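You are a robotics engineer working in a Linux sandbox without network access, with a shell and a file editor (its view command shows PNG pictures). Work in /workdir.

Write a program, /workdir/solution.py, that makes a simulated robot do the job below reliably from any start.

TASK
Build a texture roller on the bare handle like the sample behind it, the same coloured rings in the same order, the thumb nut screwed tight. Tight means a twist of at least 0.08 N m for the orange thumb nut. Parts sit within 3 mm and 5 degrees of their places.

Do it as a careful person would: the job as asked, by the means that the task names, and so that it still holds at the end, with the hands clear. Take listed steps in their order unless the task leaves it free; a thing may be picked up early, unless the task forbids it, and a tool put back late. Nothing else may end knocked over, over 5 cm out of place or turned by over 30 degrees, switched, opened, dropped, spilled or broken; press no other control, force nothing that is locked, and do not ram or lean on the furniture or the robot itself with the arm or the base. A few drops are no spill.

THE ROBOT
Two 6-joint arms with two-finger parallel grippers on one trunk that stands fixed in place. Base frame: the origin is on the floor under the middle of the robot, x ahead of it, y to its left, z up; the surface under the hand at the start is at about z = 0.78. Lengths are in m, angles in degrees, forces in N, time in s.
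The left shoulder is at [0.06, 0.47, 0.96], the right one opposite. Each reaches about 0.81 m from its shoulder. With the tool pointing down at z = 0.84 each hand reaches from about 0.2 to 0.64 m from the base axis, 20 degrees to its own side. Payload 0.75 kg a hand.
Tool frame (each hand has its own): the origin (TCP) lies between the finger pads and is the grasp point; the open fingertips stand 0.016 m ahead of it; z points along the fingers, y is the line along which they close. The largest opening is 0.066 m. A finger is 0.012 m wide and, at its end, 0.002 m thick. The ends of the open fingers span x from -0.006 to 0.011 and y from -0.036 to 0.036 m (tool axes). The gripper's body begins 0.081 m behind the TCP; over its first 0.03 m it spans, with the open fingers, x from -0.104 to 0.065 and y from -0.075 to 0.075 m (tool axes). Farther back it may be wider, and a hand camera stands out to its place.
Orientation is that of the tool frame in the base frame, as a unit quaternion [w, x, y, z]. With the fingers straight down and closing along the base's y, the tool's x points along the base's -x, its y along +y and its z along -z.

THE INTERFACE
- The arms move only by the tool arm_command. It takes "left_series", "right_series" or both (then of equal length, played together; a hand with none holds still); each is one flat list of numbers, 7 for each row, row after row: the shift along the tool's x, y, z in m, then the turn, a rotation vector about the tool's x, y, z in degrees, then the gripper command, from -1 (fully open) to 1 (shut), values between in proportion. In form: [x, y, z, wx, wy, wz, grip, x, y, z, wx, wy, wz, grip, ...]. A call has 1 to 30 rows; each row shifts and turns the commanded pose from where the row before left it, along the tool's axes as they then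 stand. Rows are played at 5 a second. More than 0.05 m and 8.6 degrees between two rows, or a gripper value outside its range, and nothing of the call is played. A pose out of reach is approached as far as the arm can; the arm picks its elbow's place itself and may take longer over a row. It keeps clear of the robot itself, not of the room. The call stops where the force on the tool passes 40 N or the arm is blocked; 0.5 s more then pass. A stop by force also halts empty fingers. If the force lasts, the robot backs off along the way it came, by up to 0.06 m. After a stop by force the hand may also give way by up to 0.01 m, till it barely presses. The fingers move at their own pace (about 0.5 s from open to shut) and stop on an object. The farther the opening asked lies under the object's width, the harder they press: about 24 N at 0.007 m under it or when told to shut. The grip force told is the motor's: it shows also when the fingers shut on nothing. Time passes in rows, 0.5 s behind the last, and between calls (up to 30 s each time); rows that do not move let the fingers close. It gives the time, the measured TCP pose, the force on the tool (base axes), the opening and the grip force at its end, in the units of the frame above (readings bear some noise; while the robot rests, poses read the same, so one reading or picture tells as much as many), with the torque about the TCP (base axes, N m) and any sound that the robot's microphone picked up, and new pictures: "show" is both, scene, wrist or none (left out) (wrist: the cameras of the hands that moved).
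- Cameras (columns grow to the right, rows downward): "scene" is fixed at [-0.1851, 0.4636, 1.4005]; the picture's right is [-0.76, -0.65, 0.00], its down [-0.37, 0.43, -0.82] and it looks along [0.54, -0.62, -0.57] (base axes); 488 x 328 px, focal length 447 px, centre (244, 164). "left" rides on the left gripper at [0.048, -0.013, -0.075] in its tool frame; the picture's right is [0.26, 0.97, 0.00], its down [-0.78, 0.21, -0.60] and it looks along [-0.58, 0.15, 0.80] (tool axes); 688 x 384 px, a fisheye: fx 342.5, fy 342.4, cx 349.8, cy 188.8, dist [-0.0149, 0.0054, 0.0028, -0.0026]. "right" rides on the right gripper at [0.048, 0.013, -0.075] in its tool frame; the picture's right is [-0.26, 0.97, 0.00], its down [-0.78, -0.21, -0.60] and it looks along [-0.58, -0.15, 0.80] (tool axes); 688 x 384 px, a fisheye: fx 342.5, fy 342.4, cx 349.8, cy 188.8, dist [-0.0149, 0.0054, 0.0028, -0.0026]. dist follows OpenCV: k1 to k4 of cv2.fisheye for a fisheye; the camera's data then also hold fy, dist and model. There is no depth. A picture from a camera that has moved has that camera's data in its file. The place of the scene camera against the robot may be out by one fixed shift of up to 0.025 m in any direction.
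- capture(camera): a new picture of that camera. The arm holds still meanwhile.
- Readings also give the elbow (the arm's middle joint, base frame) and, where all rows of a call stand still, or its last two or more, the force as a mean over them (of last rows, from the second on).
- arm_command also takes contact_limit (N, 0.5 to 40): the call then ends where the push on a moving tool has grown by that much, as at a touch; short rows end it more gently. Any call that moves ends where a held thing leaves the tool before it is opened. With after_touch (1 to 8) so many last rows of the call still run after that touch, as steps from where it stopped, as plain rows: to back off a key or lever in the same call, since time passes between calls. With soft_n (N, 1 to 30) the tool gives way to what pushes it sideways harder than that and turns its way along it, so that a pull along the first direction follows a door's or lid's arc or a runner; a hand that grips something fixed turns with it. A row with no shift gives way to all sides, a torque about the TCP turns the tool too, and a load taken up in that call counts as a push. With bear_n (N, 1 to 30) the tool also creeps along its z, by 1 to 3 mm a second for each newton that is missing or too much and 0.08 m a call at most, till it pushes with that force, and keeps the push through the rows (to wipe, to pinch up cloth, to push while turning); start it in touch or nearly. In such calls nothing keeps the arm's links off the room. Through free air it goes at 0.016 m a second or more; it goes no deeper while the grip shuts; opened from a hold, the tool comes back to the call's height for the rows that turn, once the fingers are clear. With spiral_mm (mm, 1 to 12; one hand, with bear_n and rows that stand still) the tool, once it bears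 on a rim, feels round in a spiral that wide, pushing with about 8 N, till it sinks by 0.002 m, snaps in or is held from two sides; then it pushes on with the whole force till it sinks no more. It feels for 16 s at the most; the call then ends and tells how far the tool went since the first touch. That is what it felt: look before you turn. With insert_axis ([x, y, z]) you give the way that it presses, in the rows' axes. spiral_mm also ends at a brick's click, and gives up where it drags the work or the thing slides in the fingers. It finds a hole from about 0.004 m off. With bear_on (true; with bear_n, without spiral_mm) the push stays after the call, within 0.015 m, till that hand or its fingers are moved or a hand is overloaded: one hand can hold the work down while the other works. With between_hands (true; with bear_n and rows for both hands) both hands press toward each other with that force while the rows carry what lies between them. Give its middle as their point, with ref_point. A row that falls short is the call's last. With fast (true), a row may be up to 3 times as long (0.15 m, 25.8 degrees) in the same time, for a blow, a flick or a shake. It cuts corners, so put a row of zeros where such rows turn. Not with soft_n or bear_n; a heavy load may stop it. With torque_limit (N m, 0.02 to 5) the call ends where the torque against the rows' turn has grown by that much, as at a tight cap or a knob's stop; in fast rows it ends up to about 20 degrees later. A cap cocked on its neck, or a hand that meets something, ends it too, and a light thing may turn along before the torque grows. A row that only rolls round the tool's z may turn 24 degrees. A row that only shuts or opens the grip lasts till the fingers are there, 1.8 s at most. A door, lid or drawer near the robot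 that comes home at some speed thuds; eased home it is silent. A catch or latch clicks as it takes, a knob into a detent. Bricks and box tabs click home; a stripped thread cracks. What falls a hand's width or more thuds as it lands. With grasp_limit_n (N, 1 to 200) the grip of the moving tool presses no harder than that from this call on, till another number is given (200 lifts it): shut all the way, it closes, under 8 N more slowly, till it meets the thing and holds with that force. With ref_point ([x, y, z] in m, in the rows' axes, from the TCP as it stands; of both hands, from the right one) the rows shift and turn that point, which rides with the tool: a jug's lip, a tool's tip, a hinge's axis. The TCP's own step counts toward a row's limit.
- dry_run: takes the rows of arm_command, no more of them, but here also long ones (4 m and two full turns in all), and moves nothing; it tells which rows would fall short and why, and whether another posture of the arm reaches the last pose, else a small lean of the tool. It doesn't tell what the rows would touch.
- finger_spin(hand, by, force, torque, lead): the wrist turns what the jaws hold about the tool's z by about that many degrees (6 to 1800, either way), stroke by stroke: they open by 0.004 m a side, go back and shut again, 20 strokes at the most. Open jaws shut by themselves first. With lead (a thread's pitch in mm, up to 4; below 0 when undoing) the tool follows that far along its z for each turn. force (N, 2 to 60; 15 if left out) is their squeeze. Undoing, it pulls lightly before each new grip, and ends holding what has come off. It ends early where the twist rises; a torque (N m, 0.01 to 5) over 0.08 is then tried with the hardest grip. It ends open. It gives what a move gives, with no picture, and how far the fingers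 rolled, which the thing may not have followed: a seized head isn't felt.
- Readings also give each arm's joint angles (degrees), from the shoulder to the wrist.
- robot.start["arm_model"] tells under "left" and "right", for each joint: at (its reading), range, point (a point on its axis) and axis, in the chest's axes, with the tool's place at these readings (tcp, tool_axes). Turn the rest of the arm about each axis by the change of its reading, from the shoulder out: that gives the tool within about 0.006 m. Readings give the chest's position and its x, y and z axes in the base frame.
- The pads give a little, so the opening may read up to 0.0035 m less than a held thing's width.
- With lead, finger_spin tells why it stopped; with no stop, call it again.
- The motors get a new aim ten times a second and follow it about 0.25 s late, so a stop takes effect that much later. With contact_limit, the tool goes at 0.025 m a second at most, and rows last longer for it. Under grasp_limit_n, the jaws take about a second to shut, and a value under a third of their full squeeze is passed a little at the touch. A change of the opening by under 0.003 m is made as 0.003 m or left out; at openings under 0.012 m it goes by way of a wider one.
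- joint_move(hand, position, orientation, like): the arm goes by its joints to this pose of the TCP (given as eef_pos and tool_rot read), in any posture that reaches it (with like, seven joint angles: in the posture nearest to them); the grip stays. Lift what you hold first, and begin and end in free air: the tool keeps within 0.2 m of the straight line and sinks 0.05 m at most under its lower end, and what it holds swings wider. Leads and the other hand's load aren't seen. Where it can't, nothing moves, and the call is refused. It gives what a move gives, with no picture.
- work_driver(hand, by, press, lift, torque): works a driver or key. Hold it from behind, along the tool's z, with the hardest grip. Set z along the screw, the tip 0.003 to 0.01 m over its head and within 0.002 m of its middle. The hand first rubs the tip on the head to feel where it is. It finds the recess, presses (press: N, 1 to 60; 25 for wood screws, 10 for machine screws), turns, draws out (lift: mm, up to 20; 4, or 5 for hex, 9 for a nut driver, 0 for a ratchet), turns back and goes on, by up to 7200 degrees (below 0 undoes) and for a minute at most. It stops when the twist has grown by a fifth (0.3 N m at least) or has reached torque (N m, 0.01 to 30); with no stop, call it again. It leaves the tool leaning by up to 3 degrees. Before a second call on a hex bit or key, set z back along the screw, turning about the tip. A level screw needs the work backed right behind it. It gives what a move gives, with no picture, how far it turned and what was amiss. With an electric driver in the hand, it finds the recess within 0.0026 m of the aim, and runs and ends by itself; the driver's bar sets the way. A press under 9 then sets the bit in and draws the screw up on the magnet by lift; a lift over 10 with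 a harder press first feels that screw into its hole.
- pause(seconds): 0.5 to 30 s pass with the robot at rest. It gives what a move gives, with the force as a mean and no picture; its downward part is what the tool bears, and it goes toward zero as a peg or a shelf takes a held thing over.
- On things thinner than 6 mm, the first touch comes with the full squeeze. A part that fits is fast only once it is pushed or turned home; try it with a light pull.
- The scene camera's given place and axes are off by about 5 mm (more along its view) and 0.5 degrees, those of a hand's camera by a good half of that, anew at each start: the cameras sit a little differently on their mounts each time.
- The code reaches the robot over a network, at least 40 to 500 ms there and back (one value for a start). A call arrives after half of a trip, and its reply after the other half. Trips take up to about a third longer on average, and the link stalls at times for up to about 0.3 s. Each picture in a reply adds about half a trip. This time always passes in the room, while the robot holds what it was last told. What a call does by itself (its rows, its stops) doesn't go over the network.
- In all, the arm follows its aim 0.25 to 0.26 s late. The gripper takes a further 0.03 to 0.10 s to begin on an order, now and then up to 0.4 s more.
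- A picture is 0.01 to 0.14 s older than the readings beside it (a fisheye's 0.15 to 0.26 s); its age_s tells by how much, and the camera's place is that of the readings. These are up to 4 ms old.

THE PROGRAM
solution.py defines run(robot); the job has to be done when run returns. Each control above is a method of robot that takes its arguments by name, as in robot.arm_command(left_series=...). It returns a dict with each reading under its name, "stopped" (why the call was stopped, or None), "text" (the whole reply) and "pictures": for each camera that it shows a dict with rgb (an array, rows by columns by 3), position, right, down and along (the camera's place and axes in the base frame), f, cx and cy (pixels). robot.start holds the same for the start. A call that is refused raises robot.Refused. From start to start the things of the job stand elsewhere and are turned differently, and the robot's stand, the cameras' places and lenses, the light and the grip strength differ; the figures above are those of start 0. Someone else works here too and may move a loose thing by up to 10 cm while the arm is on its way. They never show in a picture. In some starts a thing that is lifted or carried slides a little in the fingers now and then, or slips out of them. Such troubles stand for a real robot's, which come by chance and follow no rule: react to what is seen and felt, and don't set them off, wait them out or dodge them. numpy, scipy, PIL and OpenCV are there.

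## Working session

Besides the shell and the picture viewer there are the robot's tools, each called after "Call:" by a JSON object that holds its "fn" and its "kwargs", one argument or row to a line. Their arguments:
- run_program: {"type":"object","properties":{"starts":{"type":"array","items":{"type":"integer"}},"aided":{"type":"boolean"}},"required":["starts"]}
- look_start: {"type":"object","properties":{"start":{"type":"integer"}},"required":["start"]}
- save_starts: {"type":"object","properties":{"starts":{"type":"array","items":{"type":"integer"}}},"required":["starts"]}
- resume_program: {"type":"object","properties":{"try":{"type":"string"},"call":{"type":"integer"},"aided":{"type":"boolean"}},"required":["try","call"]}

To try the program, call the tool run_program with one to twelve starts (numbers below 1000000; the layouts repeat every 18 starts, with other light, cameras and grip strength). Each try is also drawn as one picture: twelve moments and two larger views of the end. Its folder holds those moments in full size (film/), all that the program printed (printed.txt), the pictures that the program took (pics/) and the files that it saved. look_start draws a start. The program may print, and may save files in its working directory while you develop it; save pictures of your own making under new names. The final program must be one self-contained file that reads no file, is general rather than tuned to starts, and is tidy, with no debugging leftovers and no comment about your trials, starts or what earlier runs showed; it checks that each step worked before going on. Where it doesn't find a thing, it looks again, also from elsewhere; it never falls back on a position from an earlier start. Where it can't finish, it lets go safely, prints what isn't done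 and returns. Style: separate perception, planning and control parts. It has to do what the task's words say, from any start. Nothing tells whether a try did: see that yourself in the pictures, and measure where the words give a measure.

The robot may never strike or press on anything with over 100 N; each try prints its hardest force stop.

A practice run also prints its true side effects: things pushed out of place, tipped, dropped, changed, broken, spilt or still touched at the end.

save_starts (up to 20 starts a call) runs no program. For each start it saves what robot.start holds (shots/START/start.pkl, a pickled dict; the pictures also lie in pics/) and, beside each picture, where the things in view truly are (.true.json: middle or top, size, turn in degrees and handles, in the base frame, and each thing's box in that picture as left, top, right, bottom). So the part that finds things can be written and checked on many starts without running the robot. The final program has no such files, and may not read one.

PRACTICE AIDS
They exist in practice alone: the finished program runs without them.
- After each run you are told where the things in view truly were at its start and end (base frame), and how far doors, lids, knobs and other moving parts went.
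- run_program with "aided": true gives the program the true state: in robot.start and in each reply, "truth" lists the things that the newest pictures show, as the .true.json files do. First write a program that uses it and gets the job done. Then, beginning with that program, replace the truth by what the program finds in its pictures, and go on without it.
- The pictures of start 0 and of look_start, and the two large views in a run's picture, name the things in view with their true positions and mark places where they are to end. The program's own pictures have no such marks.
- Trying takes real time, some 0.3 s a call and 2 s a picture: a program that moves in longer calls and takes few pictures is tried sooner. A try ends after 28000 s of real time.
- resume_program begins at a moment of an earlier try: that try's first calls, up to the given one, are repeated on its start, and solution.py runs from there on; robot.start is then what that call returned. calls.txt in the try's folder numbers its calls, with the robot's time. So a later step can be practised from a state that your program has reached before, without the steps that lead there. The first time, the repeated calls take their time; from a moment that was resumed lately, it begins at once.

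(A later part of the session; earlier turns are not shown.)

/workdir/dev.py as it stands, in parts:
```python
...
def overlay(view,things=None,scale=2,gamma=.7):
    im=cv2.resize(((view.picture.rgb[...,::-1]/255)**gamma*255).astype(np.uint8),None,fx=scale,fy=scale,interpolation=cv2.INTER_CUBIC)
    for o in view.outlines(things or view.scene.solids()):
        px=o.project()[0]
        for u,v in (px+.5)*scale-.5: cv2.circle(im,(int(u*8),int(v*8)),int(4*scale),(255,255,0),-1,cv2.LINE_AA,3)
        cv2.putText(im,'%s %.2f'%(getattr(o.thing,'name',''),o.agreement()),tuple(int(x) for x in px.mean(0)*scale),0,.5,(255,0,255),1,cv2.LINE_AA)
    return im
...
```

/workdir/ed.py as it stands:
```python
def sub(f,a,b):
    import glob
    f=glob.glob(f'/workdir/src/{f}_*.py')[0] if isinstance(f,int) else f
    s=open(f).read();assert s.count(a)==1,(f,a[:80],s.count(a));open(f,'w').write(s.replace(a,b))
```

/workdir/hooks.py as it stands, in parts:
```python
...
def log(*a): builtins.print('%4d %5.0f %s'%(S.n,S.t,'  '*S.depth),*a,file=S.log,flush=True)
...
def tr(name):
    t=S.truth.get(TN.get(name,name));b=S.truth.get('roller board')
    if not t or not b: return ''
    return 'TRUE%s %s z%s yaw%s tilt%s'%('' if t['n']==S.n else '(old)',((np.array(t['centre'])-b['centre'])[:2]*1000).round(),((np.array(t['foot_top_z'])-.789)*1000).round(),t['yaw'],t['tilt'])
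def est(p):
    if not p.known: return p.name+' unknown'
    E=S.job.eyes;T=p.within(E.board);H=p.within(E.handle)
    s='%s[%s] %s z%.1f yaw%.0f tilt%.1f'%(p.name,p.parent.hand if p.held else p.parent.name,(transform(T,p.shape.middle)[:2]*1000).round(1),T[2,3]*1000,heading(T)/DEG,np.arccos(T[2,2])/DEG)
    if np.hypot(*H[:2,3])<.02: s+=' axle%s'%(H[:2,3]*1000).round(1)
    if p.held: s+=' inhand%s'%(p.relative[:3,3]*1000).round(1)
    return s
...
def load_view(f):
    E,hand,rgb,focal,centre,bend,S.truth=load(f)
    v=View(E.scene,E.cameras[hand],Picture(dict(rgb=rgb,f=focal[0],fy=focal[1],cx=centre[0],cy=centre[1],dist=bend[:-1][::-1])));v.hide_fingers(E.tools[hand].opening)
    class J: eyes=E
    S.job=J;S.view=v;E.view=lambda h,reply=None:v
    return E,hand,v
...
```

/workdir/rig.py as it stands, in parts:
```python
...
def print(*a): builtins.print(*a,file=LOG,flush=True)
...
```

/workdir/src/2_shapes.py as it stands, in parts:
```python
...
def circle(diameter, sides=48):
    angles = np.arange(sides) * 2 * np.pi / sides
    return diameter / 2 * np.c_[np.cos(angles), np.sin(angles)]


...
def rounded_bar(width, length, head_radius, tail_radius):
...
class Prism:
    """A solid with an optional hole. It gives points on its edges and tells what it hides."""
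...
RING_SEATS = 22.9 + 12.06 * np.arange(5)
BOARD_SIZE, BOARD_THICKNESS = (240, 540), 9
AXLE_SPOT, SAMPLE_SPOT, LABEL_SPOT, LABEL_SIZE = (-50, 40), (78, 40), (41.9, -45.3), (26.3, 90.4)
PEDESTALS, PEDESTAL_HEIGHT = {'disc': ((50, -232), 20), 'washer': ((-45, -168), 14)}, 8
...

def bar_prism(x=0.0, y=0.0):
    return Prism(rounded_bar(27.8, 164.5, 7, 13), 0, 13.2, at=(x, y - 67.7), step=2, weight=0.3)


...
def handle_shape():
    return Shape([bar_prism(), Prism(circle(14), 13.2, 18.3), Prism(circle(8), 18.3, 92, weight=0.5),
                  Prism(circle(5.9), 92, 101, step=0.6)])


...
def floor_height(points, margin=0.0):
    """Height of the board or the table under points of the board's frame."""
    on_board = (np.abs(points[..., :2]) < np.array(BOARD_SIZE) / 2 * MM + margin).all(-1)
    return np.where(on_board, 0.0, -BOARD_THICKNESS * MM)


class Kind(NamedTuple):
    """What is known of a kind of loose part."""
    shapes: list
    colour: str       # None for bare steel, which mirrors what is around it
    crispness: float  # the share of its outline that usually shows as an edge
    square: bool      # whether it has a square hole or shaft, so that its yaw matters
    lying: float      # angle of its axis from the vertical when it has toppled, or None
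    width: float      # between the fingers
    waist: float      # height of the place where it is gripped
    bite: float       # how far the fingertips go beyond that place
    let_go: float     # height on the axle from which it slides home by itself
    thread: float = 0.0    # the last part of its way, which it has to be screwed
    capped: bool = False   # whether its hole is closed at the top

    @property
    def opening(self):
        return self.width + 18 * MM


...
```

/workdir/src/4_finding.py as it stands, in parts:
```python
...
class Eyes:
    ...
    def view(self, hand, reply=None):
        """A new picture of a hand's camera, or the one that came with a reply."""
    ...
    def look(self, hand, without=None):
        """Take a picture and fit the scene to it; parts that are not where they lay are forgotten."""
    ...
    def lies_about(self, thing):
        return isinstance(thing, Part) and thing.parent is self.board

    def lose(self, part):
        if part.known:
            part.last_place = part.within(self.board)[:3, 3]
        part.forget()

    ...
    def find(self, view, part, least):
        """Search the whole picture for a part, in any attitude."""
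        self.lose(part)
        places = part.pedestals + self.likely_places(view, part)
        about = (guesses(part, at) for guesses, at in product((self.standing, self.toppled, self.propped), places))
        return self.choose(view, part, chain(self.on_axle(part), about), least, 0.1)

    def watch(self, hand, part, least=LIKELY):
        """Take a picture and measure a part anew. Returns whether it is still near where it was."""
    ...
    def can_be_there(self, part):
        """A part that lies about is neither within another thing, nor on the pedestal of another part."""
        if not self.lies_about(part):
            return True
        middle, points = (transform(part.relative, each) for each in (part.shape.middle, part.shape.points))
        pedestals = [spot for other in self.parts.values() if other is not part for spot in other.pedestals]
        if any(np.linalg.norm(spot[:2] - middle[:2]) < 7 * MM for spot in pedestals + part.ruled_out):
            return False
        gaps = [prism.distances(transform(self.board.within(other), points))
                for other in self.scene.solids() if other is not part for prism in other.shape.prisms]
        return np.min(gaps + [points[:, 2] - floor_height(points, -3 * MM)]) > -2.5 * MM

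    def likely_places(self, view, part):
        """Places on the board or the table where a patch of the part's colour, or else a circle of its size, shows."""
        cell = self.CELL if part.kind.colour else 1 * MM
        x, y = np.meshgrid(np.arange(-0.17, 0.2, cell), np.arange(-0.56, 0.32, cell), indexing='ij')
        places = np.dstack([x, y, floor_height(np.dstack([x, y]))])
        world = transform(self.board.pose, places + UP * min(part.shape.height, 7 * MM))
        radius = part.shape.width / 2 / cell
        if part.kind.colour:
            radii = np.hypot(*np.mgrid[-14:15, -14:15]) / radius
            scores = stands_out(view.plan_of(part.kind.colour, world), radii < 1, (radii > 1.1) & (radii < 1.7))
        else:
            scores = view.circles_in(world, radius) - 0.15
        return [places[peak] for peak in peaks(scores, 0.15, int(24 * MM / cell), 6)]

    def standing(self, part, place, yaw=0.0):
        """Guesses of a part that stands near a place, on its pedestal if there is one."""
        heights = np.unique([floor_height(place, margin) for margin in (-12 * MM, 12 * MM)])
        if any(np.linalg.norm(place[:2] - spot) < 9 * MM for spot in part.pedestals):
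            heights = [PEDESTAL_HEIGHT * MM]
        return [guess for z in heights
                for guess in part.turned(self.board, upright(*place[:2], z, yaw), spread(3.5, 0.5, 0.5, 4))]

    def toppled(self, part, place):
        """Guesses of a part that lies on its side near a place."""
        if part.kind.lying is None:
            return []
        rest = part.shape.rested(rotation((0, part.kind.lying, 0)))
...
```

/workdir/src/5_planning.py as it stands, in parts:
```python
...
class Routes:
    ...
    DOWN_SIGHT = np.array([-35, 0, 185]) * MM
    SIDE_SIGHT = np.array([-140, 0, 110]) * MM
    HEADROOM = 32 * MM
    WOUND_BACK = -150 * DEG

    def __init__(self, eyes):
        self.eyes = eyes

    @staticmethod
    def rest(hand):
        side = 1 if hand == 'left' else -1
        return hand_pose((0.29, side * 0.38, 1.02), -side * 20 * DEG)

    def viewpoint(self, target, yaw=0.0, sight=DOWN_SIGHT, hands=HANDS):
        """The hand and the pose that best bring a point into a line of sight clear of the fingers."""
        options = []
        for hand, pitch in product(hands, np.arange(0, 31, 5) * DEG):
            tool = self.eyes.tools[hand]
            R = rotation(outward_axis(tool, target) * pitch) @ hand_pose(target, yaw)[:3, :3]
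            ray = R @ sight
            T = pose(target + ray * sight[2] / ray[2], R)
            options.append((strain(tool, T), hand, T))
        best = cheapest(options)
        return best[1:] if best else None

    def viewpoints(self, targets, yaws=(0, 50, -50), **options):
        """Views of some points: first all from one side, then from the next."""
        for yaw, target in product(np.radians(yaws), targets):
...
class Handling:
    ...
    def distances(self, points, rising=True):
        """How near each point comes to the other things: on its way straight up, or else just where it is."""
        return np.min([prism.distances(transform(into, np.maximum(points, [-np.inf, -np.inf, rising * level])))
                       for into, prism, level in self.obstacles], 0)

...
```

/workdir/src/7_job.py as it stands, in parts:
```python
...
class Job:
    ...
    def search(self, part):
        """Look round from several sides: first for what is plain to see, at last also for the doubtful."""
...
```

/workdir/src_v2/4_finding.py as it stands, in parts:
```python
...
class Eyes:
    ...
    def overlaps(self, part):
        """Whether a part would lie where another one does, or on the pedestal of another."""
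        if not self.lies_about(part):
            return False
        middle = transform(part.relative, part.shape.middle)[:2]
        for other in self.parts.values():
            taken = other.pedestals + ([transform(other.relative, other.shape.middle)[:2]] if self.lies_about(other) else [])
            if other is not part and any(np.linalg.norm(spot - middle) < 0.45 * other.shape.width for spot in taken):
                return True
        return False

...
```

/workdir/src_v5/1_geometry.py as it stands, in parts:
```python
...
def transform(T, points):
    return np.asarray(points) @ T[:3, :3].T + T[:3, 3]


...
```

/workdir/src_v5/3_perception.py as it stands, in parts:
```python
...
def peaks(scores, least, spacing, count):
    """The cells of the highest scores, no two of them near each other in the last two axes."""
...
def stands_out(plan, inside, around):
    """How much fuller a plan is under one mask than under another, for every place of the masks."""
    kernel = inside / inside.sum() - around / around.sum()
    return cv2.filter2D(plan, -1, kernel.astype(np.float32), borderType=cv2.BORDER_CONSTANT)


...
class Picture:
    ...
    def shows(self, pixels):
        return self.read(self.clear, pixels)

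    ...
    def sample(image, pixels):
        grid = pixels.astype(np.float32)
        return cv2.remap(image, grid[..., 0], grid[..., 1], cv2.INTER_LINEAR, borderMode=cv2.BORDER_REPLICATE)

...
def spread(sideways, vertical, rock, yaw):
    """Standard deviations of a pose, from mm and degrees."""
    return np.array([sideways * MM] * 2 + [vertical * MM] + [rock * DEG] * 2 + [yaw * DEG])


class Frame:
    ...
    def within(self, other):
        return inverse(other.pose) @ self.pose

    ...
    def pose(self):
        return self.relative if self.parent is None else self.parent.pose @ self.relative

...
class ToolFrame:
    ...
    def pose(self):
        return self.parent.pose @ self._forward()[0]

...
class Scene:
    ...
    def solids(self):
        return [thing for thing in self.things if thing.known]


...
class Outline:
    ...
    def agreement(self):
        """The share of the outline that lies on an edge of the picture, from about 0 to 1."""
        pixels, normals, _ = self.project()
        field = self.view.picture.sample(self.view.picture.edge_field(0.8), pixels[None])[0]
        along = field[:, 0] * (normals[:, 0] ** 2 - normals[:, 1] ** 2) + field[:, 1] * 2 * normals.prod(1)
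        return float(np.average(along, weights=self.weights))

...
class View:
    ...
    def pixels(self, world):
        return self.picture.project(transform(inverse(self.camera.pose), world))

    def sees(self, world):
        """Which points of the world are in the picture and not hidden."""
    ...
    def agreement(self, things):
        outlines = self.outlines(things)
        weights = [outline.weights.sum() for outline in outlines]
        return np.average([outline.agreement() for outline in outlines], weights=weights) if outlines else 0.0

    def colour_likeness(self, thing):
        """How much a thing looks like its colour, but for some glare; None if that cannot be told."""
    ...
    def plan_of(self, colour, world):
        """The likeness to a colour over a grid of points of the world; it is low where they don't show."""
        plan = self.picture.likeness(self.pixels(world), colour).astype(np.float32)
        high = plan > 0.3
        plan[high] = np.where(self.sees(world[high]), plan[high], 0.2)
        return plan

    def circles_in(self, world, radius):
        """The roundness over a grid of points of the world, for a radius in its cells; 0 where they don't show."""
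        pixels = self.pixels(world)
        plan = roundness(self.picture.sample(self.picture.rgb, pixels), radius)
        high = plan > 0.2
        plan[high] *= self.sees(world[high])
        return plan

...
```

```bash
cd /workdir && cp -r src src_v6 && cat > p1.py <<'E'
from ed import sub
sub(2,'''def bar_prism(x=0.0, y=0.0):
    return Prism(rounded_bar(27.8, 164.5, 7, 13), 0, 13.2, at=(x, y - 67.7), step=2, weight=0.3)
''','''def bar_prism(x=0.0, y=0.0):
    return Prism(rounded_bar(27.8, 164.5, 7, 13), 0, BAR_HEIGHT, at=(x, y - 67.7), step=2, weight=0.3)
''')
sub(2,'''BOARD_SIZE, BOARD_THICKNESS = (240, 540), 9
''','''BOARD_SIZE, BOARD_THICKNESS, BAR_HEIGHT = (240, 540), 9, 13.2
''')
sub(2,'''Prism(circle(14), 13.2, 18.3)''','''Prism(circle(14), BAR_HEIGHT, 18.3)''')
sub(2,'''class Kind(NamedTuple):''','''BARS = [bar_prism(*spot) for spot in (AXLE_SPOT, SAMPLE_SPOT)]


def over_bar(points):
    """Which points of the board's frame are over the bar of the handle or of the sample."""
    return np.any([((points > bar.low) & (points < bar.high))[..., :2].all(-1) for bar in BARS], 0)


class Kind(NamedTuple):''')
sub(4,'''    def likely_places(self, view, part):
        """Places on the board or the table where a patch of the part's colour, or else a circle of its size, shows."""
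        cell = self.CELL if part.kind.colour else 1 * MM
        x, y = np.meshgrid(np.arange(-0.17, 0.2, cell), np.arange(-0.56, 0.32, cell), indexing='ij')
        places = np.dstack([x, y, floor_height(np.dstack([x, y]))])
        world = transform(self.board.pose, places + UP * min(part.shape.height, 7 * MM))
        radius = part.shape.width / 2 / cell
        if part.kind.colour:
            radii = np.hypot(*np.mgrid[-14:15, -14:15]) / radius
            scores = stands_out(view.plan_of(part.kind.colour, world), radii < 1, (radii > 1.1) & (radii < 1.7))
        else:
            scores = view.circles_in(world, radius) - 0.15
        return [places[peak] for peak in peaks(scores, 0.15, int(24 * MM / cell), 6)]

    def standing(self, part, place, yaw=0.0):
        """Guesses of a part that stands near a place, on its pedestal if there is one."""
        heights = np.unique([floor_height(place, margin) for margin in (-12 * MM, 12 * MM)])
        if any(np.linalg.norm(place[:2] - spot) < 9 * MM for spot in part.pedestals):
            heights = [PEDESTAL_HEIGHT * MM]
''','''    def likely_places(self, view, part):
        """Places on the table, the board or a bar where the part may lie, the most promising first."""
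        cell = self.CELL if part.kind.colour else 1 * MM
        x, y = np.meshgrid(np.arange(-0.17, 0.2, cell), np.arange(-0.56, 0.32, cell), indexing='ij')
        floor = np.dstack([x, y, floor_height(np.dstack([x, y]))])
        bars = np.dstack([x, y, np.full_like(x, BAR_HEIGHT * MM)])
        scores = np.array([self.promise(view, part, floor, cell), self.promise(view, part, bars, cell) * over_bar(bars)])
        return [(floor, bars)[level][row, column] for level, row, column in peaks(scores, 0.15, int(24 * MM / cell), 6)]

    def promise(self, view, part, places, cell):
        """How well a patch of the part's colour, or else a circle of its size, shows at each of a grid of places."""
        world = transform(self.board.pose, places + UP * min(part.shape.height, 7 * MM))
        radius = part.shape.width / 2 / cell
        if part.kind.colour is None:
            return view.circles_in(world, radius) - 0.15
        radii = np.hypot(*np.mgrid[-14:15, -14:15]) / radius
        return stands_out(view.plan_of(part.kind.colour, world), radii < 1, (radii > 1.1) & (radii < 1.7))

    def standing(self, part, place, yaw=0.0):
        """Guesses of a part that stands near a place, on its pedestal or a bar if there is one."""
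        heights = np.unique([floor_height(place, margin) for margin in (-12 * MM, 12 * MM)])
        if any(np.linalg.norm(place[:2] - spot) < 9 * MM for spot in part.pedestals):
            heights = [PEDESTAL_HEIGHT * MM]
        elif over_bar(place):
            heights = [BAR_HEIGHT * MM]
''')
sub(4,'''    @staticmethod
    def belief(view, part):
        """How well the picture bears out a part's pose: near 1 for a good fit."""
        outlines = view.outlines([part])
        if not outlines:
            return 0.0
        edges = (outlines[0].agreement() - 0.6 / np.sqrt(outlines[0].weights.sum())) / part.kind.crispness
        likeness = view.colour_likeness(part)
        if likeness is None:
            return edges - (0.15 if part.kind.colour and not part.held else 0.0)
        return edges - 3 * max(0.0, 0.42 - likeness)
''','''    def belief(self, view, part):
        """How well the picture bears out a part's pose: near 1 for a good fit."""
        outlines = view.outlines([part])
        if not outlines:
            return 0.0
        edges = (outlines[0].agreement() - 0.6 / np.sqrt(outlines[0].weights.sum())) / part.kind.crispness
        if part.kind.colour is None:
            return edges - (0.25 if self.lies_about(part) and not self.is_borne(part) else 0.0)
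        likeness = view.colour_likeness(part)
        if likeness is None:
            return edges - (0.0 if part.held else 0.15)
        return edges - 3 * max(0.0, 0.42 - likeness)

    def gaps(self, part):
        """Points of a part that lies about, in the board's frame, and how near each is to the floor or a thing."""
        points = transform(part.relative, part.shape.points)
        gaps = [prism.distances(transform(self.board.within(other), points))
                for other in self.scene.solids() if other is not part for prism in other.shape.prisms]
        return points, np.min(gaps + [points[:, 2] - floor_height(points, -3 * MM)], 0)

    def is_borne(self, part):
        """Whether known things bear a part on all sides of its middle."""
        points, gaps = self.gaps(part)
        borne = (points - transform(part.relative, part.shape.middle))[gaps < 2.5 * MM, :2]
        return len(borne) > 0 and (borne @ circle(2, 12).T).max(0).min() > -2 * MM
''')
sub(4,'''        middle, points = (transform(part.relative, each) for each in (part.shape.middle, part.shape.points))
        pedestals''','''        middle = transform(part.relative, part.shape.middle)
        pedestals''')
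sub(4,'''        gaps = [prism.distances(transform(self.board.within(other), points))
                for other in self.scene.solids() if other is not part for prism in other.shape.prisms]
        return np.min(gaps + [points[:, 2] - floor_height(points, -3 * MM)]) > -2.5 * MM
''','''        return self.gaps(part)[1].min() > -2.5 * MM
''')
E
python p1.py; cat dev.py | head -40
cat > t38.py <<'E'
import sys,glob,re
from hooks import *
import hooks
from multiprocessing import Pool
def one(f):
    E,hand,v=load_view(f);p=E.parts['washer'];E.lose(p);p.ruled_out=[]
    t0=time.process_time()
    v=E.look(hand);r=E.find(v,p,0.6)
    return f[5:],r,est(p),'b%.2f'%(E.belief(v,p) if r else 0),E.is_borne(p) if r and E.lies_about(p) else '',tr('washer'),'%.1fs'%(time.process_time()-t0)
fs=[]
for run in sys.argv[1:]:
    on=False;k=0
    for l in open(f'runs/{run}/log.txt'):
        if 'DROP washer' in l: on=True
        if on and re.search(r'find (True|False) washer',l) and k<22:
            fs+=glob.glob(f'runs/{run}/view_{int(l.split()[0]):04d}_*.pkl');k+=1
with Pool(2) as P:
    for r in P.imap(one,fs): print(re.sub(' +',' ',' '.join(map(str,r))))
E
OMP_NUM_THREADS=1 python t38.py 051_start114 051_start117 051_start118
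```

```text
import glob,pickle,time,json
for f in sorted(glob.glob("/workdir/src/[1-9]_*.py")): exec(compile(open(f).read(),f,"exec"))
np.set_printoptions(linewidth=200,suppress=True,precision=2)
def overlay(view,things=None,scale=2,gamma=.7):
    im=cv2.resize(((view.picture.rgb[...,::-1]/255)**gamma*255).astype(np.uint8),None,fx=scale,fy=scale,interpolation=cv2.INTER_CUBIC)
    for o in view.outlines(things or view.scene.solids()):
        px=o.project()[0]
        for u,v in (px+.5)*scale-.5: cv2.circle(im,(int(u*8),int(v*8)),int(4*scale),(255,255,0),-1,cv2.LINE_AA,3)
        cv2.putText(im,'%s %.2f'%(getattr(o.thing,'name',''),o.agreement()),tuple(int(x) for x in px.mean(0)*scale),0,.5,(255,0,255),1,cv2.LINE_AA)
    return im
def colourmap(pic):
    px=np.dstack(np.meshgrid(np.arange(688),np.arange(384)));L=np.dstack([pic.likeness(px,c) for c in COLOURS])
    pal=np.array(list(COLOURS.values()),np.uint8)[:,::-1];return (pal[L.argmax(-1)]*(.4+.6*pic.clear[...,None])).astype(np.uint8)
def truth_of(s):
    tr={}
    for f in glob.glob(f'/workdir/shots/{s}/pics/*.true.json'):
        j=json.load(open(f))
        for t in (j if isinstance(j,list) else j.get('things',j)): tr[t['name']]=t
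    return tr
TN=dict(core='square core',disc='white end disc',washer='steel washer',nut='orange thumb nut',**{c:c+' texture ring' for c in RING_OUTLINES})
ORDER=['blue','yellow','red','green','black']
051_start114/view_0313_right.pkl True washer[board] [-45.2 -27. ] z13.2 yaw0 tilt0.0 b1.12 True TRUE(old) [-45. -26.] z[14. 17.] yaw-18.0 tilt0 0.8s
051_start114/view_0315_right.pkl True washer[board] [-45.1 -26.9] z13.2 yaw0 tilt0.0 b1.11 True TRUE(old) [-45. -26.] z[14. 17.] yaw-18.0 tilt0 0.8s
051_start114/view_0317_right.pkl True washer[board] [-47.2 -27.9] z13.2 yaw-0 tilt0.0 b0.68 True TRUE(old) [-45. -26.] z[14. 17.] yaw-18.0 tilt0 1.2s
051_start114/view_0319_right.pkl True washer[board] [ 44.5 -13.6] z-0.0 yaw-0 tilt0.0 b0.63 True TRUE(old) [-45. -26.] z[14. 17.] yaw-18.0 tilt0 1.0s
051_start114/view_0323_left.pkl True washer[board] [ 23.3 293.2] z-9.0 yaw0 tilt0.0 b0.64 True TRUE(old) [-45. -26.] z[14. 17.] yaw-18.0 tilt0 1.0s
051_start114/view_0326_right.pkl True washer[board] [ 146.3 -315.3] z-9.0 yaw-0 tilt0.0 b0.61 True TRUE(old) [-45. -26.] z[14. 17.] yaw-18.0 tilt0 0.9s
051_start114/view_0328_right.pkl True washer[board] [-45.3 -26.4] z13.2 yaw-0 tilt0.0 b0.90 True TRUE(old) [-45. -26.] z[14. 17.] yaw-18.0 tilt0 1.1s
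051_start114/view_0330_right.pkl True washer[board] [-45.1 -26.5] z13.2 yaw-0 tilt0.0 b1.02 True TRUE(old) [-45. -26.] z[14. 17.] yaw-18.0 tilt0 0.7s
051_start114/view_0332_right.pkl True washer[board] [-46.3 -27.7] z14.0 yaw-0 tilt9.6 b0.87 True TRUE(old) [-45. -26.] z[14. 17.] yaw-18.0 tilt0 1.1s
051_start114/view_0334_right.pkl True washer[board] [-45.5 -26.2] z13.2 yaw0 tilt0.0 b1.07 True TRUE(old) [-45. -26.] z[14. 17.] yaw-18.0 tilt0 0.4s
051_start114/view_0337_left.pkl True washer[board] [ -1. 149.2] z12.1 yaw-0 tilt14.9 b0.68 True TRUE(old) [-45. -26.] z[14. 17.] yaw-18.0 tilt0 0.8s
051_start114/view_0340_right.pkl False washer unknown b0.00 TRUE(old) [-45. -26.] z[14. 17.] yaw-18.0 tilt0 0.8s
051_start114/view_0343_left.pkl True washer[board] [-45.2 -27. ] z13.2 yaw0 tilt0.0 b1.11 True TRUE(old) [-45. -26.] z[14. 17.] yaw-18.0 tilt0 0.7s
051_start114/view_0349_left.pkl True washer[board] [-45. -27.] z13.2 yaw0 tilt0.0 b1.10 True TRUE(old) [-45. -26.] z[14. 17.] yaw-18.0 tilt0 0.6s
051_start114/view_0354_right.pkl False washer unknown b0.00 TRUE(old) [-45. -26.] z[14. 17.] yaw-18.0 tilt0 0.9s
051_start114/view_0383_right.pkl False washer unknown b0.00 TRUE(old) [-45. -26.] z[14. 17.] yaw-18.0 tilt0 0.6s
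051_start114/view_0385_right.pkl True washer[board] [ 143. -312.2] z-9.0 yaw-0 tilt0.0 b0.69 True TRUE(old) [-45. -26.] z[14. 17.] yaw-18.0 tilt0 0.9s
051_start114/view_0387_right.pkl True washer[board] [ 44.6 -13.8] z-0.0 yaw-0 tilt0.0 b0.62 True TRUE(old) [-45. -26.] z[14. 17.] yaw-18.0 tilt0 0.9s
051_start114/view_0389_right.pkl True washer[board] [-45.4 -27.2] z13.2 yaw-0 tilt0.1 b0.69 True TRUE(old) [-45. -26.] z[14. 17.] yaw-18.0 tilt0 1.1s
051_start114/view_0391_right.pkl True washer[board] [-45. -26.8] z13.2 yaw0 tilt0.0 b1.11 True TRUE(old) [-45. -26.] z[14. 17.] yaw-18.0 tilt0 0.7s
051_start114/view_0394_left.pkl True washer[board] [ 43.6 -10.6] z0.0 yaw-0 tilt0.0 b0.60 True TRUE(old) [-45. -26.] z[14. 17.] yaw-18.0 tilt0 1.0s
051_start114/view_0397_right.pkl True washer[board] [ -41.4 -171.6] z7.9 yaw0 tilt0.0 b0.67 True TRUE(old) [-45. -26.] z[14. 17.] yaw-18.0 tilt0 0.8s
051_start117/view_0422_left.pkl True washer[board] [-44.2 -4.6] z13.2 yaw0 tilt0.0 b1.10 True TRUE(old) [-45. -5.] z[14. 17.] yaw-112.0 tilt0 0.7s
051_start117/view_0424_left.pkl True washer[board] [-44.2 -4.4] z13.1 yaw0 tilt0.0 b1.02 True TRUE(old) [-45. -5.] z[14. 17.] yaw-112.0 tilt0 0.7s
051_start117/view_0428_right.pkl True washer[board] [-44.9 -5.6] z13.3 yaw0 tilt0.0 b0.78 True TRUE(old) [-45. -5.] z[14. 17.] yaw-112.0 tilt0 1.2s
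051_start117/view_0431_left.pkl True washer[board] [ 44.1 -10.7] z0.1 yaw-0 tilt0.1 b0.64 True TRUE(old) [-45. -5.] z[14. 17.] yaw-112.0 tilt0 1.3s
051_start117/view_0434_right.pkl True washer[board] [ 44.5 -13.4] z-0.0 yaw-0 tilt0.0 b0.61 True TRUE(old) [-45. -5.] z[14. 17.] yaw-112.0 tilt0 1.1s
051_start117/view_0436_right.pkl True washer[board] [ 146.7 -314.9] z-9.0 yaw-0 tilt0.0 b0.64 True TRUE(old) [-45. -5.] z[14. 17.] yaw-112.0 tilt0 1.0s
051_start117/view_0438_right.pkl True washer[board] [-44.4 -4.1] z13.2 yaw-0 tilt0.0 b0.92 True TRUE(old) [-45. -5.] z[14. 17.] yaw-112.0 tilt0 1.3s
051_start117/view_0440_right.pkl True washer[board] [-44.2 -4.3] z13.2 yaw-0 tilt0.0 b0.83 True TRUE(old) [-45. -5.] z[14. 17.] yaw-112.0 tilt0 1.2s
051_start117/view_0442_right.pkl True washer[board] [ 43.2 -14.2] z0.0 yaw-0 tilt0.0 b0.61 True TRUE(old) [-45. -5.] z[14. 17.] yaw-112.0 tilt0 1.3s
051_start117/view_0445_left.pkl True washer[board] [ -0.6 149.4] z12.2 yaw0 tilt15.9 b0.63 True TRUE(old) [-45. -5.] z[14. 17.] yaw-112.0 tilt0 0.9s
051_start117/view_0448_right.pkl True washer[board] [-44.7 -4.2] z13.2 yaw0 tilt0.0 b0.89 True TRUE(old) [-45. -5.] z[14. 17.] yaw-112.0 tilt0 0.9s
051_start117/view_0450_right.pkl False washer unknown b0.00 TRUE(old) [-45. -5.] z[14. 17.] yaw-112.0 tilt0 0.9s
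051_start117/view_0453_left.pkl True washer[board] [-44.3 -4.5] z13.2 yaw0 tilt0.0 b1.11 True TRUE(old) [-45. -5.] z[14. 17.] yaw-112.0 tilt0 0.7s
051_start117/view_0459_left.pkl True washer[board] [-44. -4.4] z13.2 yaw-0 tilt0.0 b1.11 True TRUE(old) [-45. -5.] z[14. 17.] yaw-112.0 tilt0 0.7s
051_start117/view_0465_left.pkl True washer[board] [ 44.3 -12.1] z0.0 yaw-0 tilt0.0 b0.70 True TRUE(old) [-45. -5.] z[14. 17.] yaw-112.0 tilt0 1.1s
051_start117/view_0467_left.pkl True washer[board] [-44.1 -4.4] z13.1 yaw0 tilt0.0 b1.05 True TRUE(old) [-45. -5.] z[14. 17.] yaw-112.0 tilt0 0.8s
051_start117/view_0470_right.pkl True washer[board] [ 44.5 -13.6] z-0.0 yaw-0 tilt0.0 b0.61 True TRUE(old) [-45. -5.] z[14. 17.] yaw-112.0 tilt0 0.9s
051_start117/view_0473_left.pkl True washer[board] [ 44. -10.8] z0.1 yaw-0 tilt0.1 b0.62 True TRUE(old) [-45. -5.] z[14. 17.] yaw-112.0 tilt0 1.1s
051_start117/view_0476_right.pkl True washer[board] [-46.6 -6.4] z15.1 yaw0 tilt4.7 b0.75 True TRUE(old) [-45. -5.] z[14. 17.] yaw-112.0 tilt0 1.0s
051_start117/view_0480_right.pkl False washer unknown b0.00 TRUE(old) [-45. -5.] z[14. 17.] yaw-112.0 tilt0 0.8s
051_start117/view_0482_right.pkl True washer[board] [ 44.4 -13. ] z0.0 yaw-0 tilt0.0 b0.65 True TRUE(old) [-45. -5.] z[14. 17.] yaw-112.0 tilt0 1.2s
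051_start117/view_0484_right.pkl True washer[board] [-44.4 -4. ] z13.2 yaw-0 tilt0.0 b0.82 True TRUE(old) [-45. -5.] z[14. 17.] yaw-112.0 tilt0 1.2s
051_start118/view_0330_right.pkl True washer[board] [-45.9 -45.9] z13.3 yaw-0 tilt0.1 b1.12 True TRUE(old) [-46. -46.] z[14. 17.] yaw-38.0 tilt0 0.8s
051_start118/view_0332_right.pkl True washer[board] [-45.8 -46.2] z13.3 yaw0 tilt0.1 b1.10 True TRUE(old) [-46. -46.] z[14. 17.] yaw-38.0 tilt0 0.8s
051_start118/view_0334_right.pkl True washer[board] [-47.1 -45.4] z13.2 yaw-0 tilt0.0 b0.64 True TRUE(old) [-46. -46.] z[14. 17.] yaw-38.0 tilt0 0.9s
051_start118/view_0336_right.pkl True washer[board] [ 44.5 -13.4] z-0.0 yaw-0 tilt0.0 b0.62 True TRUE(old) [-46. -46.] z[14. 17.] yaw-38.0 tilt0 1.0s
051_start118/view_0340_left.pkl True washer[board] [ 43.8 -10.9] z0.1 yaw-0 tilt0.1 b0.64 True TRUE(old) [-46. -46.] z[14. 17.] yaw-38.0 tilt0 1.2s
051_start118/view_0343_right.pkl True washer[board] [-46.6 -45.6] z13.5 yaw0 tilt4.4 b0.77 True TRUE(old) [-46. -46.] z[14. 17.] yaw-38.0 tilt0 1.0s
051_start118/view_0345_right.pkl True washer[board] [-46.2 -45.5] z13.2 yaw-0 tilt0.0 b1.01 True TRUE(old) [-46. -46.] z[14. 17.] yaw-38.0 tilt0 0.8s
051_start118/view_0347_right.pkl True washer[board] [-45.9 -45.6] z13.1 yaw-0 tilt0.0 b1.08 True TRUE(old) [-46. -46.] z[14. 17.] yaw-38.0 tilt0 0.7s
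051_start118/view_0349_right.pkl True washer[board] [-47.1 -46.5] z14.0 yaw-0 tilt7.9 b0.87 True TRUE(old) [-46. -46.] z[14. 17.] yaw-38.0 tilt0 1.1s
051_start118/view_0351_right.pkl True washer[board] [-46.4 -45.1] z13.2 yaw0 tilt0.0 b1.07 True TRUE(old) [-46. -46.] z[14. 17.] yaw-38.0 tilt0 0.5s
051_start118/view_0354_left.pkl True washer[board] [ -1. 149.2] z12.6 yaw0 tilt16.8 b0.65 True TRUE(old) [-46. -46.] z[14. 17.] yaw-38.0 tilt0 0.9s
051_start118/view_0359_right.pkl False washer unknown b0.00 TRUE(old) [-46. -46.] z[14. 17.] yaw-38.0 tilt0 1.0s
051_start118/view_0362_left.pkl True washer[board] [-46.1 -45.8] z13.2 yaw0 tilt0.0 b1.11 True TRUE(old) [-46. -46.] z[14. 17.] yaw-38.0 tilt0 0.7s
051_start118/view_0368_left.pkl True washer[board] [-46. -46.] z13.1 yaw-0 tilt0.0 b1.09 True TRUE(old) [-46. -46.] z[14. 17.] yaw-38.0 tilt0 0.7s
051_start118/view_0373_right.pkl True washer[board] [ 153.3 -319.5] z-9.0 yaw-0 tilt0.0 b0.62 True TRUE(old) [-46. -46.] z[14. 17.] yaw-38.0 tilt0 0.9s
051_start118/view_0408_right.pkl False washer unknown b0.00 TRUE(old) [-46. -46.] z[14. 17.] yaw-38.0 tilt0 0.6s
051_start118/view_0410_right.pkl True washer[board] [-46.5 -45.1] z13.2 yaw0 tilt0.1 b0.69 True TRUE(old) [-46. -46.] z[14. 17.] yaw-38.0 tilt0 1.0s
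051_start118/view_0412_right.pkl True washer[board] [ 44.8 -13.4] z0.0 yaw-0 tilt0.0 b0.60 True TRUE(old) [-46. -46.] z[14. 17.] yaw-38.0 tilt0 1.0s
051_start118/view_0416_right.pkl True washer[board] [-47.8 -45.8] z13.4 yaw-0 tilt6.8 b0.72 True TRUE(old) [-46. -46.] z[14. 17.] yaw-38.0 tilt0 1.1s
051_start118/view_0418_right.pkl True washer[board] [-46.1 -46. ] z13.2 yaw0 tilt0.0 b1.09 True TRUE(old) [-46. -46.] z[14. 17.] yaw-38.0 tilt0 0.8s
051_start118/view_0421_left.pkl True washer[board] [ 43.7 -10.8] z0.0 yaw-0 tilt0.1 b0.64 True TRUE(old) [-46. -46.] z[14. 17.] yaw-38.0 tilt0 1.2s
051_start118/view_0424_right.pkl True washer[board] [-46.6 -45. ] z13.3 yaw0 tilt0.0 b0.70 True TRUE(old) [-46. -46.] z[14. 17.] yaw-38.0 tilt0 0.9s
```

```bash
cd /workdir && grep -hoE "the [a-z]+ (is no longer where it was|has moved|has slipped)" runs/0[2-4]*/printed.txt | sort | uniq -c; grep -lE "the (washer|disc) (is no longer where it was|has moved)" runs/0*/printed.txt
cat > t39.py <<'E'
import sys,glob,re
from hooks import *
from multiprocessing import Pool
def one(f):
    E,hand,v=load_view(f);p=E.parts['washer']
    if not E.board.known: return
    p.ruled_out=[];E.lose(p)
    v=E.look(hand)
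    at=np.r_[p.pedestals[0],.008]
    if not v.sees(transform(E.board.pose,at[None]+[0,0,.004]))[0]: return
    d=np.linalg.norm(transform(E.board.pose,at)-v.camera.pose[:3,3])
    p.put(E.board,pose(at),spread(1,1,1,1))
    try: r=E.watch(hand,p,0.3)
    except Trouble: return
    return f[5:],'d%.0f'%(d*1000),r,est(p),'b%.2f'%(E.belief(v,p) if r else 0),E.is_borne(p) if r else ''
fs=[]
for run in sys.argv[1:]:
    n=[int(l.split()[0]) for l in open(f'runs/{run}/log.txt') if 'DROP washer' in l][0]
    fs+=[f for f in sorted(glob.glob(f'runs/{run}/view_*')) if int(f.split('view_')[1][:4])>n][:60]
with Pool(2) as P:
    R=[r for r in P.imap(one,fs) if r]
print(len(R))
for r in sorted(R,key=lambda r:r[4])[-25:]: print(re.sub(' +',' ',' '.join(map(str,r))))
E
OMP_NUM_THREADS=1 python t39.py 051_start114 051_start115 051_start116 051_start117 051_start118 051_start119
```

```text
      3 the black has moved
      3 the black is no longer where it was
      5 the blue is no longer where it was
      2 the core has moved
      4 the core is no longer where it was
      1 the disc is no longer where it was
      3 the green has moved
      1 the green is no longer where it was
     20 the nut has moved
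      7 the nut is no longer where it was
      2 the red has moved
      1 the red is no longer where it was
      3 the washer has moved
      2 the washer is no longer where it was
      3 the yellow has moved
      1 the yellow is no longer where it was
runs/012_start1/printed.txt
runs/022_start60/printed.txt
runs/026_start79/printed.txt
runs/026_start82/printed.txt
runs/027_start77/printed.txt
runs/027_start85/printed.txt
runs/051_start114/printed.txt
runs/051_start117/printed.txt
runs/051_start118/printed.txt
93
051_start118/view_0410_right.pkl d279 True washer[board] [ -45.7 -170.2] z7.9 yaw0 tilt0.0 b0.56 True
051_start118/view_0416_right.pkl d285 True washer[board] [ -48.7 -166.1] z7.9 yaw0 tilt0.0 b0.56 True
051_start118/view_0446_right.pkl d275 True washer[board] [ -46.9 -164. ] z7.9 yaw0 tilt0.0 b0.57 True
051_start118/view_0480_right.pkl d306 True washer[board] [ -45.3 -163.6] z7.9 yaw-0 tilt0.0 b0.57 True
051_start116/view_0353_left.pkl d300 True washer[board] [ -44.8 -164. ] z7.9 yaw-0 tilt0.0 b0.59 True
051_start114/view_0313_right.pkl d301 True washer[board] [ -46.1 -163.4] z7.9 yaw-0 tilt0.0 b0.60 True
051_start116/view_0390_left.pkl d302 True washer[board] [ -44.5 -163.9] z7.9 yaw-0 tilt0.0 b0.60 True
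051_start118/view_0332_right.pkl d311 True washer[board] [ -45.2 -163.5] z7.9 yaw-0 tilt0.0 b0.60 True
051_start114/view_0443_right.pkl d307 True washer[board] [ -45.3 -163.7] z7.9 yaw-0 tilt0.0 b0.61 True
051_start118/view_0468_right.pkl d311 True washer[board] [ -45.2 -163.7] z7.9 yaw-0 tilt0.0 b0.61 True
051_start118/view_0478_right.pkl d289 True washer[board] [ -43.3 -163.9] z7.9 yaw-0 tilt0.0 b0.61 True
051_start114/view_0315_right.pkl d307 True washer[board] [ -45. -163.3] z7.9 yaw-0 tilt0.0 b0.62 True
051_start114/view_0391_right.pkl d307 True washer[board] [ -45.1 -163.2] z7.9 yaw-0 tilt0.0 b0.62 True
051_start116/view_0351_left.pkl d327 True washer[board] [ -46.1 -163.1] z7.9 yaw0 tilt0.0 b0.62 True
051_start118/view_0330_right.pkl d297 True washer[board] [ -45.4 -163.3] z7.9 yaw0 tilt0.0 b0.62 True
051_start114/view_0449_right.pkl d342 True washer[board] [ -41.2 -171.2] z7.9 yaw0 tilt0.0 b0.64 True
051_start117/view_0510_right.pkl d279 True washer[board] [ -46.5 -164.2] z7.1 yaw1 tilt15.8 b0.64 True
051_start117/view_0547_right.pkl d348 True washer[board] [ -40.8 -171.1] z7.9 yaw-0 tilt0.0 b0.64 True
051_start115/view_0399_right.pkl d272 True washer[board] [ -45.5 -164.3] z7.1 yaw2 tilt20.9 b0.65 True
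051_start114/view_0397_right.pkl d340 True washer[board] [ -41.3 -171.5] z7.9 yaw0 tilt0.0 b0.66 True
051_start116/view_0432_left.pkl d296 True washer[board] [ -46.9 -164.1] z7.9 yaw0 tilt0.0 b0.66 True
051_start117/view_0422_left.pkl d309 True washer[board] [ -45.9 -163.1] z7.9 yaw-0 tilt0.0 b0.66 True
051_start115/view_0345_left.pkl d319 True washer[board] [ -48.2 -163.9] z7.9 yaw0 tilt0.1 b0.72 True
051_start116/view_0464_left.pkl d174 True washer[board] [ -48.7 -165.1] z7.9 yaw-0 tilt0.1 b0.73 True
051_start118/view_0424_right.pkl d340 True washer[board] [ -42.2 -170. ] z5.0 yaw-0 tilt18.0 b0.78 True
```

```bash
cd /workdir && for r in 012_start1 022_start60 026_start79 026_start82 027_start77 027_start85; do echo == $r; grep -E "washer|disc" runs/$r/printed.txt | head -5; grep -hE "watch.*(washer|disc)" runs/$r/log.txt | sed -E 's/ +/ /g' | grep -E "False" | head -3; done
cat > t40.py <<'E'
import sys,glob,re
from hooks import *
ims=[]
for f in sys.argv[1:]:
    E,hand,v=load_view('runs/'+f);p=E.parts['washer'];p.ruled_out=[];E.lose(p);v=E.look(hand)
    at=np.r_[p.pedestals[0],.008];p.put(E.board,pose(at),spread(1,1,1,1));E.watch(hand,p,.3)
    u,w=v.pixels(transform(E.board.pose,at)).astype(int)
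    a=overlay(v,[p],scale=6);b=overlay(v,[E.label],scale=6)
    pad=lambda im:cv2.copyMakeBorder(im,200,200,200,200,0)[w*6+20:w*6+380,u*6+20:u*6+380]
    ims.append(np.vstack([pad(a),pad(b)]))
cv2.imwrite('v/m.jpg',np.hstack(ims))
E
python t40.py 051_start116/view_0464_left.pkl 051_start118/view_0424_right.pkl 051_start115/view_0345_left.pkl 051_start118/view_0330_right.pkl
```

```text
== 012_start1
321 Trying again, as the washer is no longer where it was.
327 Trying again, as the washer is no longer where it was.
 317 464 watch False washer[board] [ 196.6 -289.2] z-8.9 yaw-0 tilt0.0 b0.78 fix0.64 TRUE [-51. 40.] z[88. 91.] yaw-74.0 tilt0
 321 476 watch False washer unknown b0.00 fix0.00 TRUE [-51. 40.] z[88. 91.] yaw-74.0 tilt0
 327 488 watch False washer unknown b0.00 fix0.00 TRUE [-51. 40.] z[88. 91.] yaw-74.0 tilt0
== 022_start60
284 Trying again, as the washer has not gone over the axle.
314 Trying again, as the fingers missed the washer.
387 Trying again, as the washer has moved.
444 Trying again, as the washer is no longer where it was.
502 Giving up, as the washer is nowhere in sight. Not done: put on the washer, put on the nut, tighten the nut.
 362 561 watch False washer unknown b0.00 fix-0.03 TRUE [-21. 166.] z[-3. 23.] yaw-171.0 tilt113
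 376 598 watch False washer unknown b0.00 fix0.40 TRUE [-21. 166.] z[-3. 23.] yaw-171.0 tilt113
 387 620 watch False washer unknown b0.00 fix-0.01 TRUE [-21. 166.] z[-3. 23.] yaw-171.0 tilt113
== 026_start79
373 Trying again, as the fingers missed the washer.
403 Trying again, as the fingers missed the washer.
408 Trying again, as the washer has moved.
431 Trying again, as the fingers missed the washer.
450 Trying again, as the fingers missed the washer.
 337 576 watch False washer unknown b0.00 fix0.73 TRUE [ -93. -178.] z[ 0. 20.] yaw0.0 tilt90
 341 586 watch False washer unknown b0.00 fix0.69 TRUE [ -93. -178.] z[ 0. 20.] yaw0.0 tilt90
 345 593 watch False washer unknown b0.00 fix0.70 TRUE [ -93. -178.] z[ 0. 20.] yaw0.0 tilt90
== 026_start82
341 Trying again, as the fingers missed the disc.
343 Trying again, as the disc is no longer where it was.
403 Trying again, as no hand can take the washer.
403 Trying again, as no hand can take the washer.
403 Trying again, as no hand can take the washer.
 343 495 watch False disc unknown b0.00 fix0.71 TRUE [ -27. -284.] z[-10. 7.] yaw100.0 tilt16
== 027_start77
359 Trying again, as the washer is no longer where it was.
 359 634 watch False washer unknown b0.00 fix0.56 TRUE [ -70. -227.] z[0. 3.] yaw-84.0 tilt180
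== 027_start85
381 Trying again, as the washer has moved.
```

View /workdir/v/m.jpg

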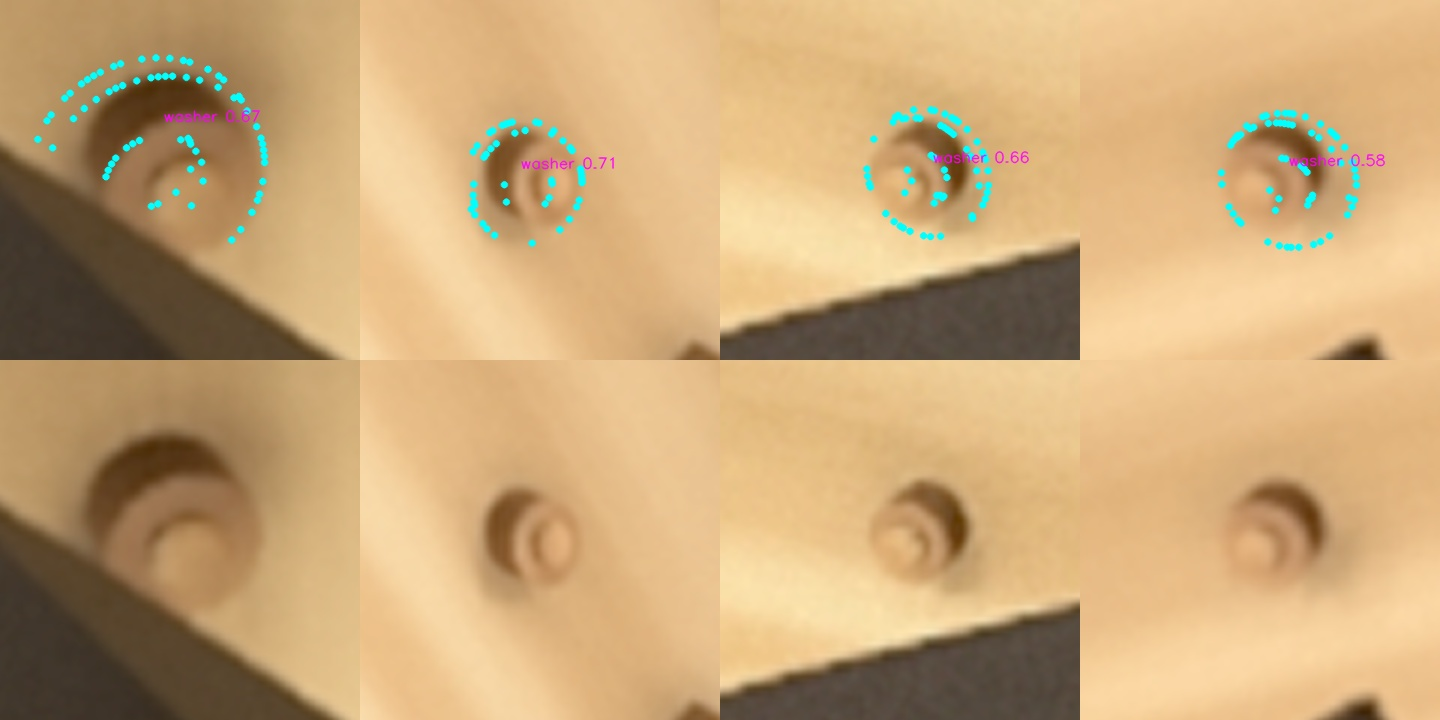

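```bash
cd /workdir && ./lg 051_start117 485 580 " (deliver|thread_on|mount|stock|travel|find) " | head -50
```

```text
499 confirm washer 0.66
502 watch False washer unknown b0.00 fix0.66 TRUE [-45 -5] z[14 17] yaw-112.0 tilt0
510 confirm washer 0.66
512 watch True washer[board] [144.7 -311.6] z-5.4 yaw4 tilt30.9 b0.71 fix0.80 TRUE [-45 -5] z[14 17] yaw-112.0 tilt0
512 pick washer
512 hold 2.3 right [511 -294 795] yaw-60 lean11 -> 1.8 handle [0 0 95] yaw120 lean0 tool [315 63 897] yaw60 lean20
515 watch True washer[board] [142 -313.8] z-5.1 yaw4 tilt29.7 b0.51 fix0.00 TRUE [-45 -5] z[14 17] yaw-112.0 tilt0
515 hold 2.2 right [508 -296 796] yaw-60 lean10 -> 1.7 handle [0 0 95] yaw120 lean0 tool [315 63 897] yaw60 lean20
515 take right washer [508 -296 796] yaw-60 lean10
517 watch True washer[board] [141.7 -314.7] z-5.8 yaw3 tilt25.8 b0.48 fix0.00 TRUE [-45 -5] z[14 17] yaw-112.0 tilt0
517 settled 0 [-0.3 1.6 6.5] q[17 36 84 12 60 71]
526 PRINT Trying again, as the right hand is held up.
526 pick washer
526 hold 6.0 right [508 -296 796] yaw-59 lean6 -> 1.7 handle [0 0 95] yaw120 lean0 tool [316 63 897] yaw60 lean20
528 watch True washer[board] [141.2 -313.4] z-6.4 yaw3 tilt23.4 b0.52 fix0.00 TRUE [-45 -5] z[14 17] yaw-112.0 tilt0
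528 hold 5.9 right [508 -293 795] yaw-59 lean3 -> 1.7 handle [0 0 95] yaw120 lean0 tool [316 64 898] yaw60 lean20
528 take right washer [508 -293 795] yaw-59 lean3
530 watch False washer unknown b0.00 fix0.00 TRUE [-45 -5] z[14 17] yaw-112.0 tilt0
530 PRINT Trying again, as the washer has moved.
530 search washer
565 confirm washer 0.66
567 watch False washer unknown b0.00 fix0.79 TRUE [-45 -5] z[14 17] yaw-112.0 tilt0
569 confirm washer 0.66
571 watch True washer[board] [144.1 -310.4] z-5.6 yaw5 tilt31.7 b0.67 fix0.79 TRUE [-45 -5] z[14 17] yaw-112.0 tilt0
571 pick washer
571 hold 6.3 right [511 -293 796] yaw-59 lean12 -> 1.6 handle [0 0 95] yaw120 lean0 tool [315 62 898] yaw60 lean20
574 watch True washer[board] [141.4 -312.9] z-5.5 yaw4 tilt30.0 b0.50 fix0.00 TRUE [-45 -5] z[14 17] yaw-112.0 tilt0
574 hold 6.3 right [509 -295 796] yaw-59 lean10 -> 1.5 handle [0 0 95] yaw120 lean0 tool [315 62 898] yaw60 lean20
574 take right washer [509 -295 796] yaw-59 lean10
576 watch True washer[board] [142.6 -313.9] z-4.6 yaw13 tilt40.0 b0.53 fix0.00 TRUE [-45 -5] z[14 17] yaw-112.0 tilt0
576 PRINT Trying again, as the washer has moved.
576 search washer
```

```bash
cd /workdir && ./lg 051_start117 581 900 " (deliver|thread_on|mount|stock|travel) " | grep -v "find False" | grep -A14 "watch True washer\[board\] \[-4" | head -40
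```

```text
599 watch True washer[board] [-44.7 -4.5] z14.6 yaw-0 tilt3.3 b0.97 fix0.59 TRUE [-45 -5] z[14 17] yaw-112.0 tilt0
599 pick washer
599 hold 10.7 left [322 19 817] yaw74 lean10 -> 0.8 handle [0 0 95] yaw-135 lean0 tool [317 62 897] yaw-60 lean10
603 watch True washer[board] [-44.3 -5.3] z15.6 yaw0 tilt2.5 b0.93 fix0.69 TRUE [-45 -5] z[14 17] yaw-112.0 tilt0
603 hold 10.6 left [321 21 818] yaw90 lean3 -> 0.4 handle [0 0 95] yaw-150 lean0 tool [318 60 897] yaw-60 lean0
603 take left washer [321 21 818] yaw90 lean3
615 settled 12 [0.3 -0.1 1.9] q[59 41 69 2 71 148]
618 settled 3 [0.4 -0.8 1.5] q[59 42 69 2 70 148]
619 watch True washer[board] [-43.7 -5.9] z17.3 yaw1 tilt3.4 b1.03 fix0.75 TRUE [-45 -5] z[14 17] yaw-112.0 tilt0
619 settled 0 [-0.1 0.2 5.7] q[59 42 69 2 70 148]
624 settled 4 [0.3 -0.6 -0.3] q[59 43 70 2 68 148]
625 shut 18.7
628 watch True washer[left] [-49.4 40.5] z122.5 yaw-165 tilt0.6 axle[-0.2 0 ] inhand[2.7 -0.2 13.8] b0.98 fix0.60 TRUE [-49 39] z[119 124] yaw83.0 tilt3
635 settled 6 [0.3 -0.1 0.3] q[58 24 85 -0 65 -18]
636 watch True washer[left] [-49.1 40 ] z108.8 yaw-165 tilt1.3 axle[0 -0.5] inhand[2.6 -0.3 14 ] b1.00 fix0.58 TRUE [-49 38] z[106 111] yaw83.0 tilt4
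646 settled 10 [0.1 -0.6 0.3] q[58 26 85 1 64 -19]
647 watch True washer[left] [-49.3 39.7] z94.8 yaw-166 tilt1.2 axle[-0.2 -0.7] inhand[2.3 -0.3 14.4] b0.76 fix0.56 TRUE [-49 38] z[92 97] yaw83.0 tilt3
650 watch True washer[handle] [-49.4 40.5] z88.5 yaw-0 tilt0.4 axle[0.1 0.1] b0.97 fix0.61 TRUE [-50 40] z[88 91] yaw84.0 tilt0
650 MOUNTED washer[handle] [-49.4 40.5] z88.5 yaw-0 tilt0.4 axle[0.1 0.1] TRUE [-50 40] z[88 91] yaw84.0 tilt0 cpu 191
650 pick nut
650 hold 1.5 right [419 -306 799] yaw73 lean10 -> 1.0 handle [0 0 98] yaw-15 lean0 tool [317 64 906] yaw59 lean10
654 watch True nut[board] [54.6 -328.5] z-8.8 yaw-1 tilt0.1 b1.00 fix0.60 TRUE [53 -329] z[-9 5] yaw102.0 tilt0
654 hold 1.5 right [420 -305 799] yaw73 lean10 -> 1.0 handle [0 0 98] yaw-15 lean0 tool [317 64 907] yaw59 lean10
```

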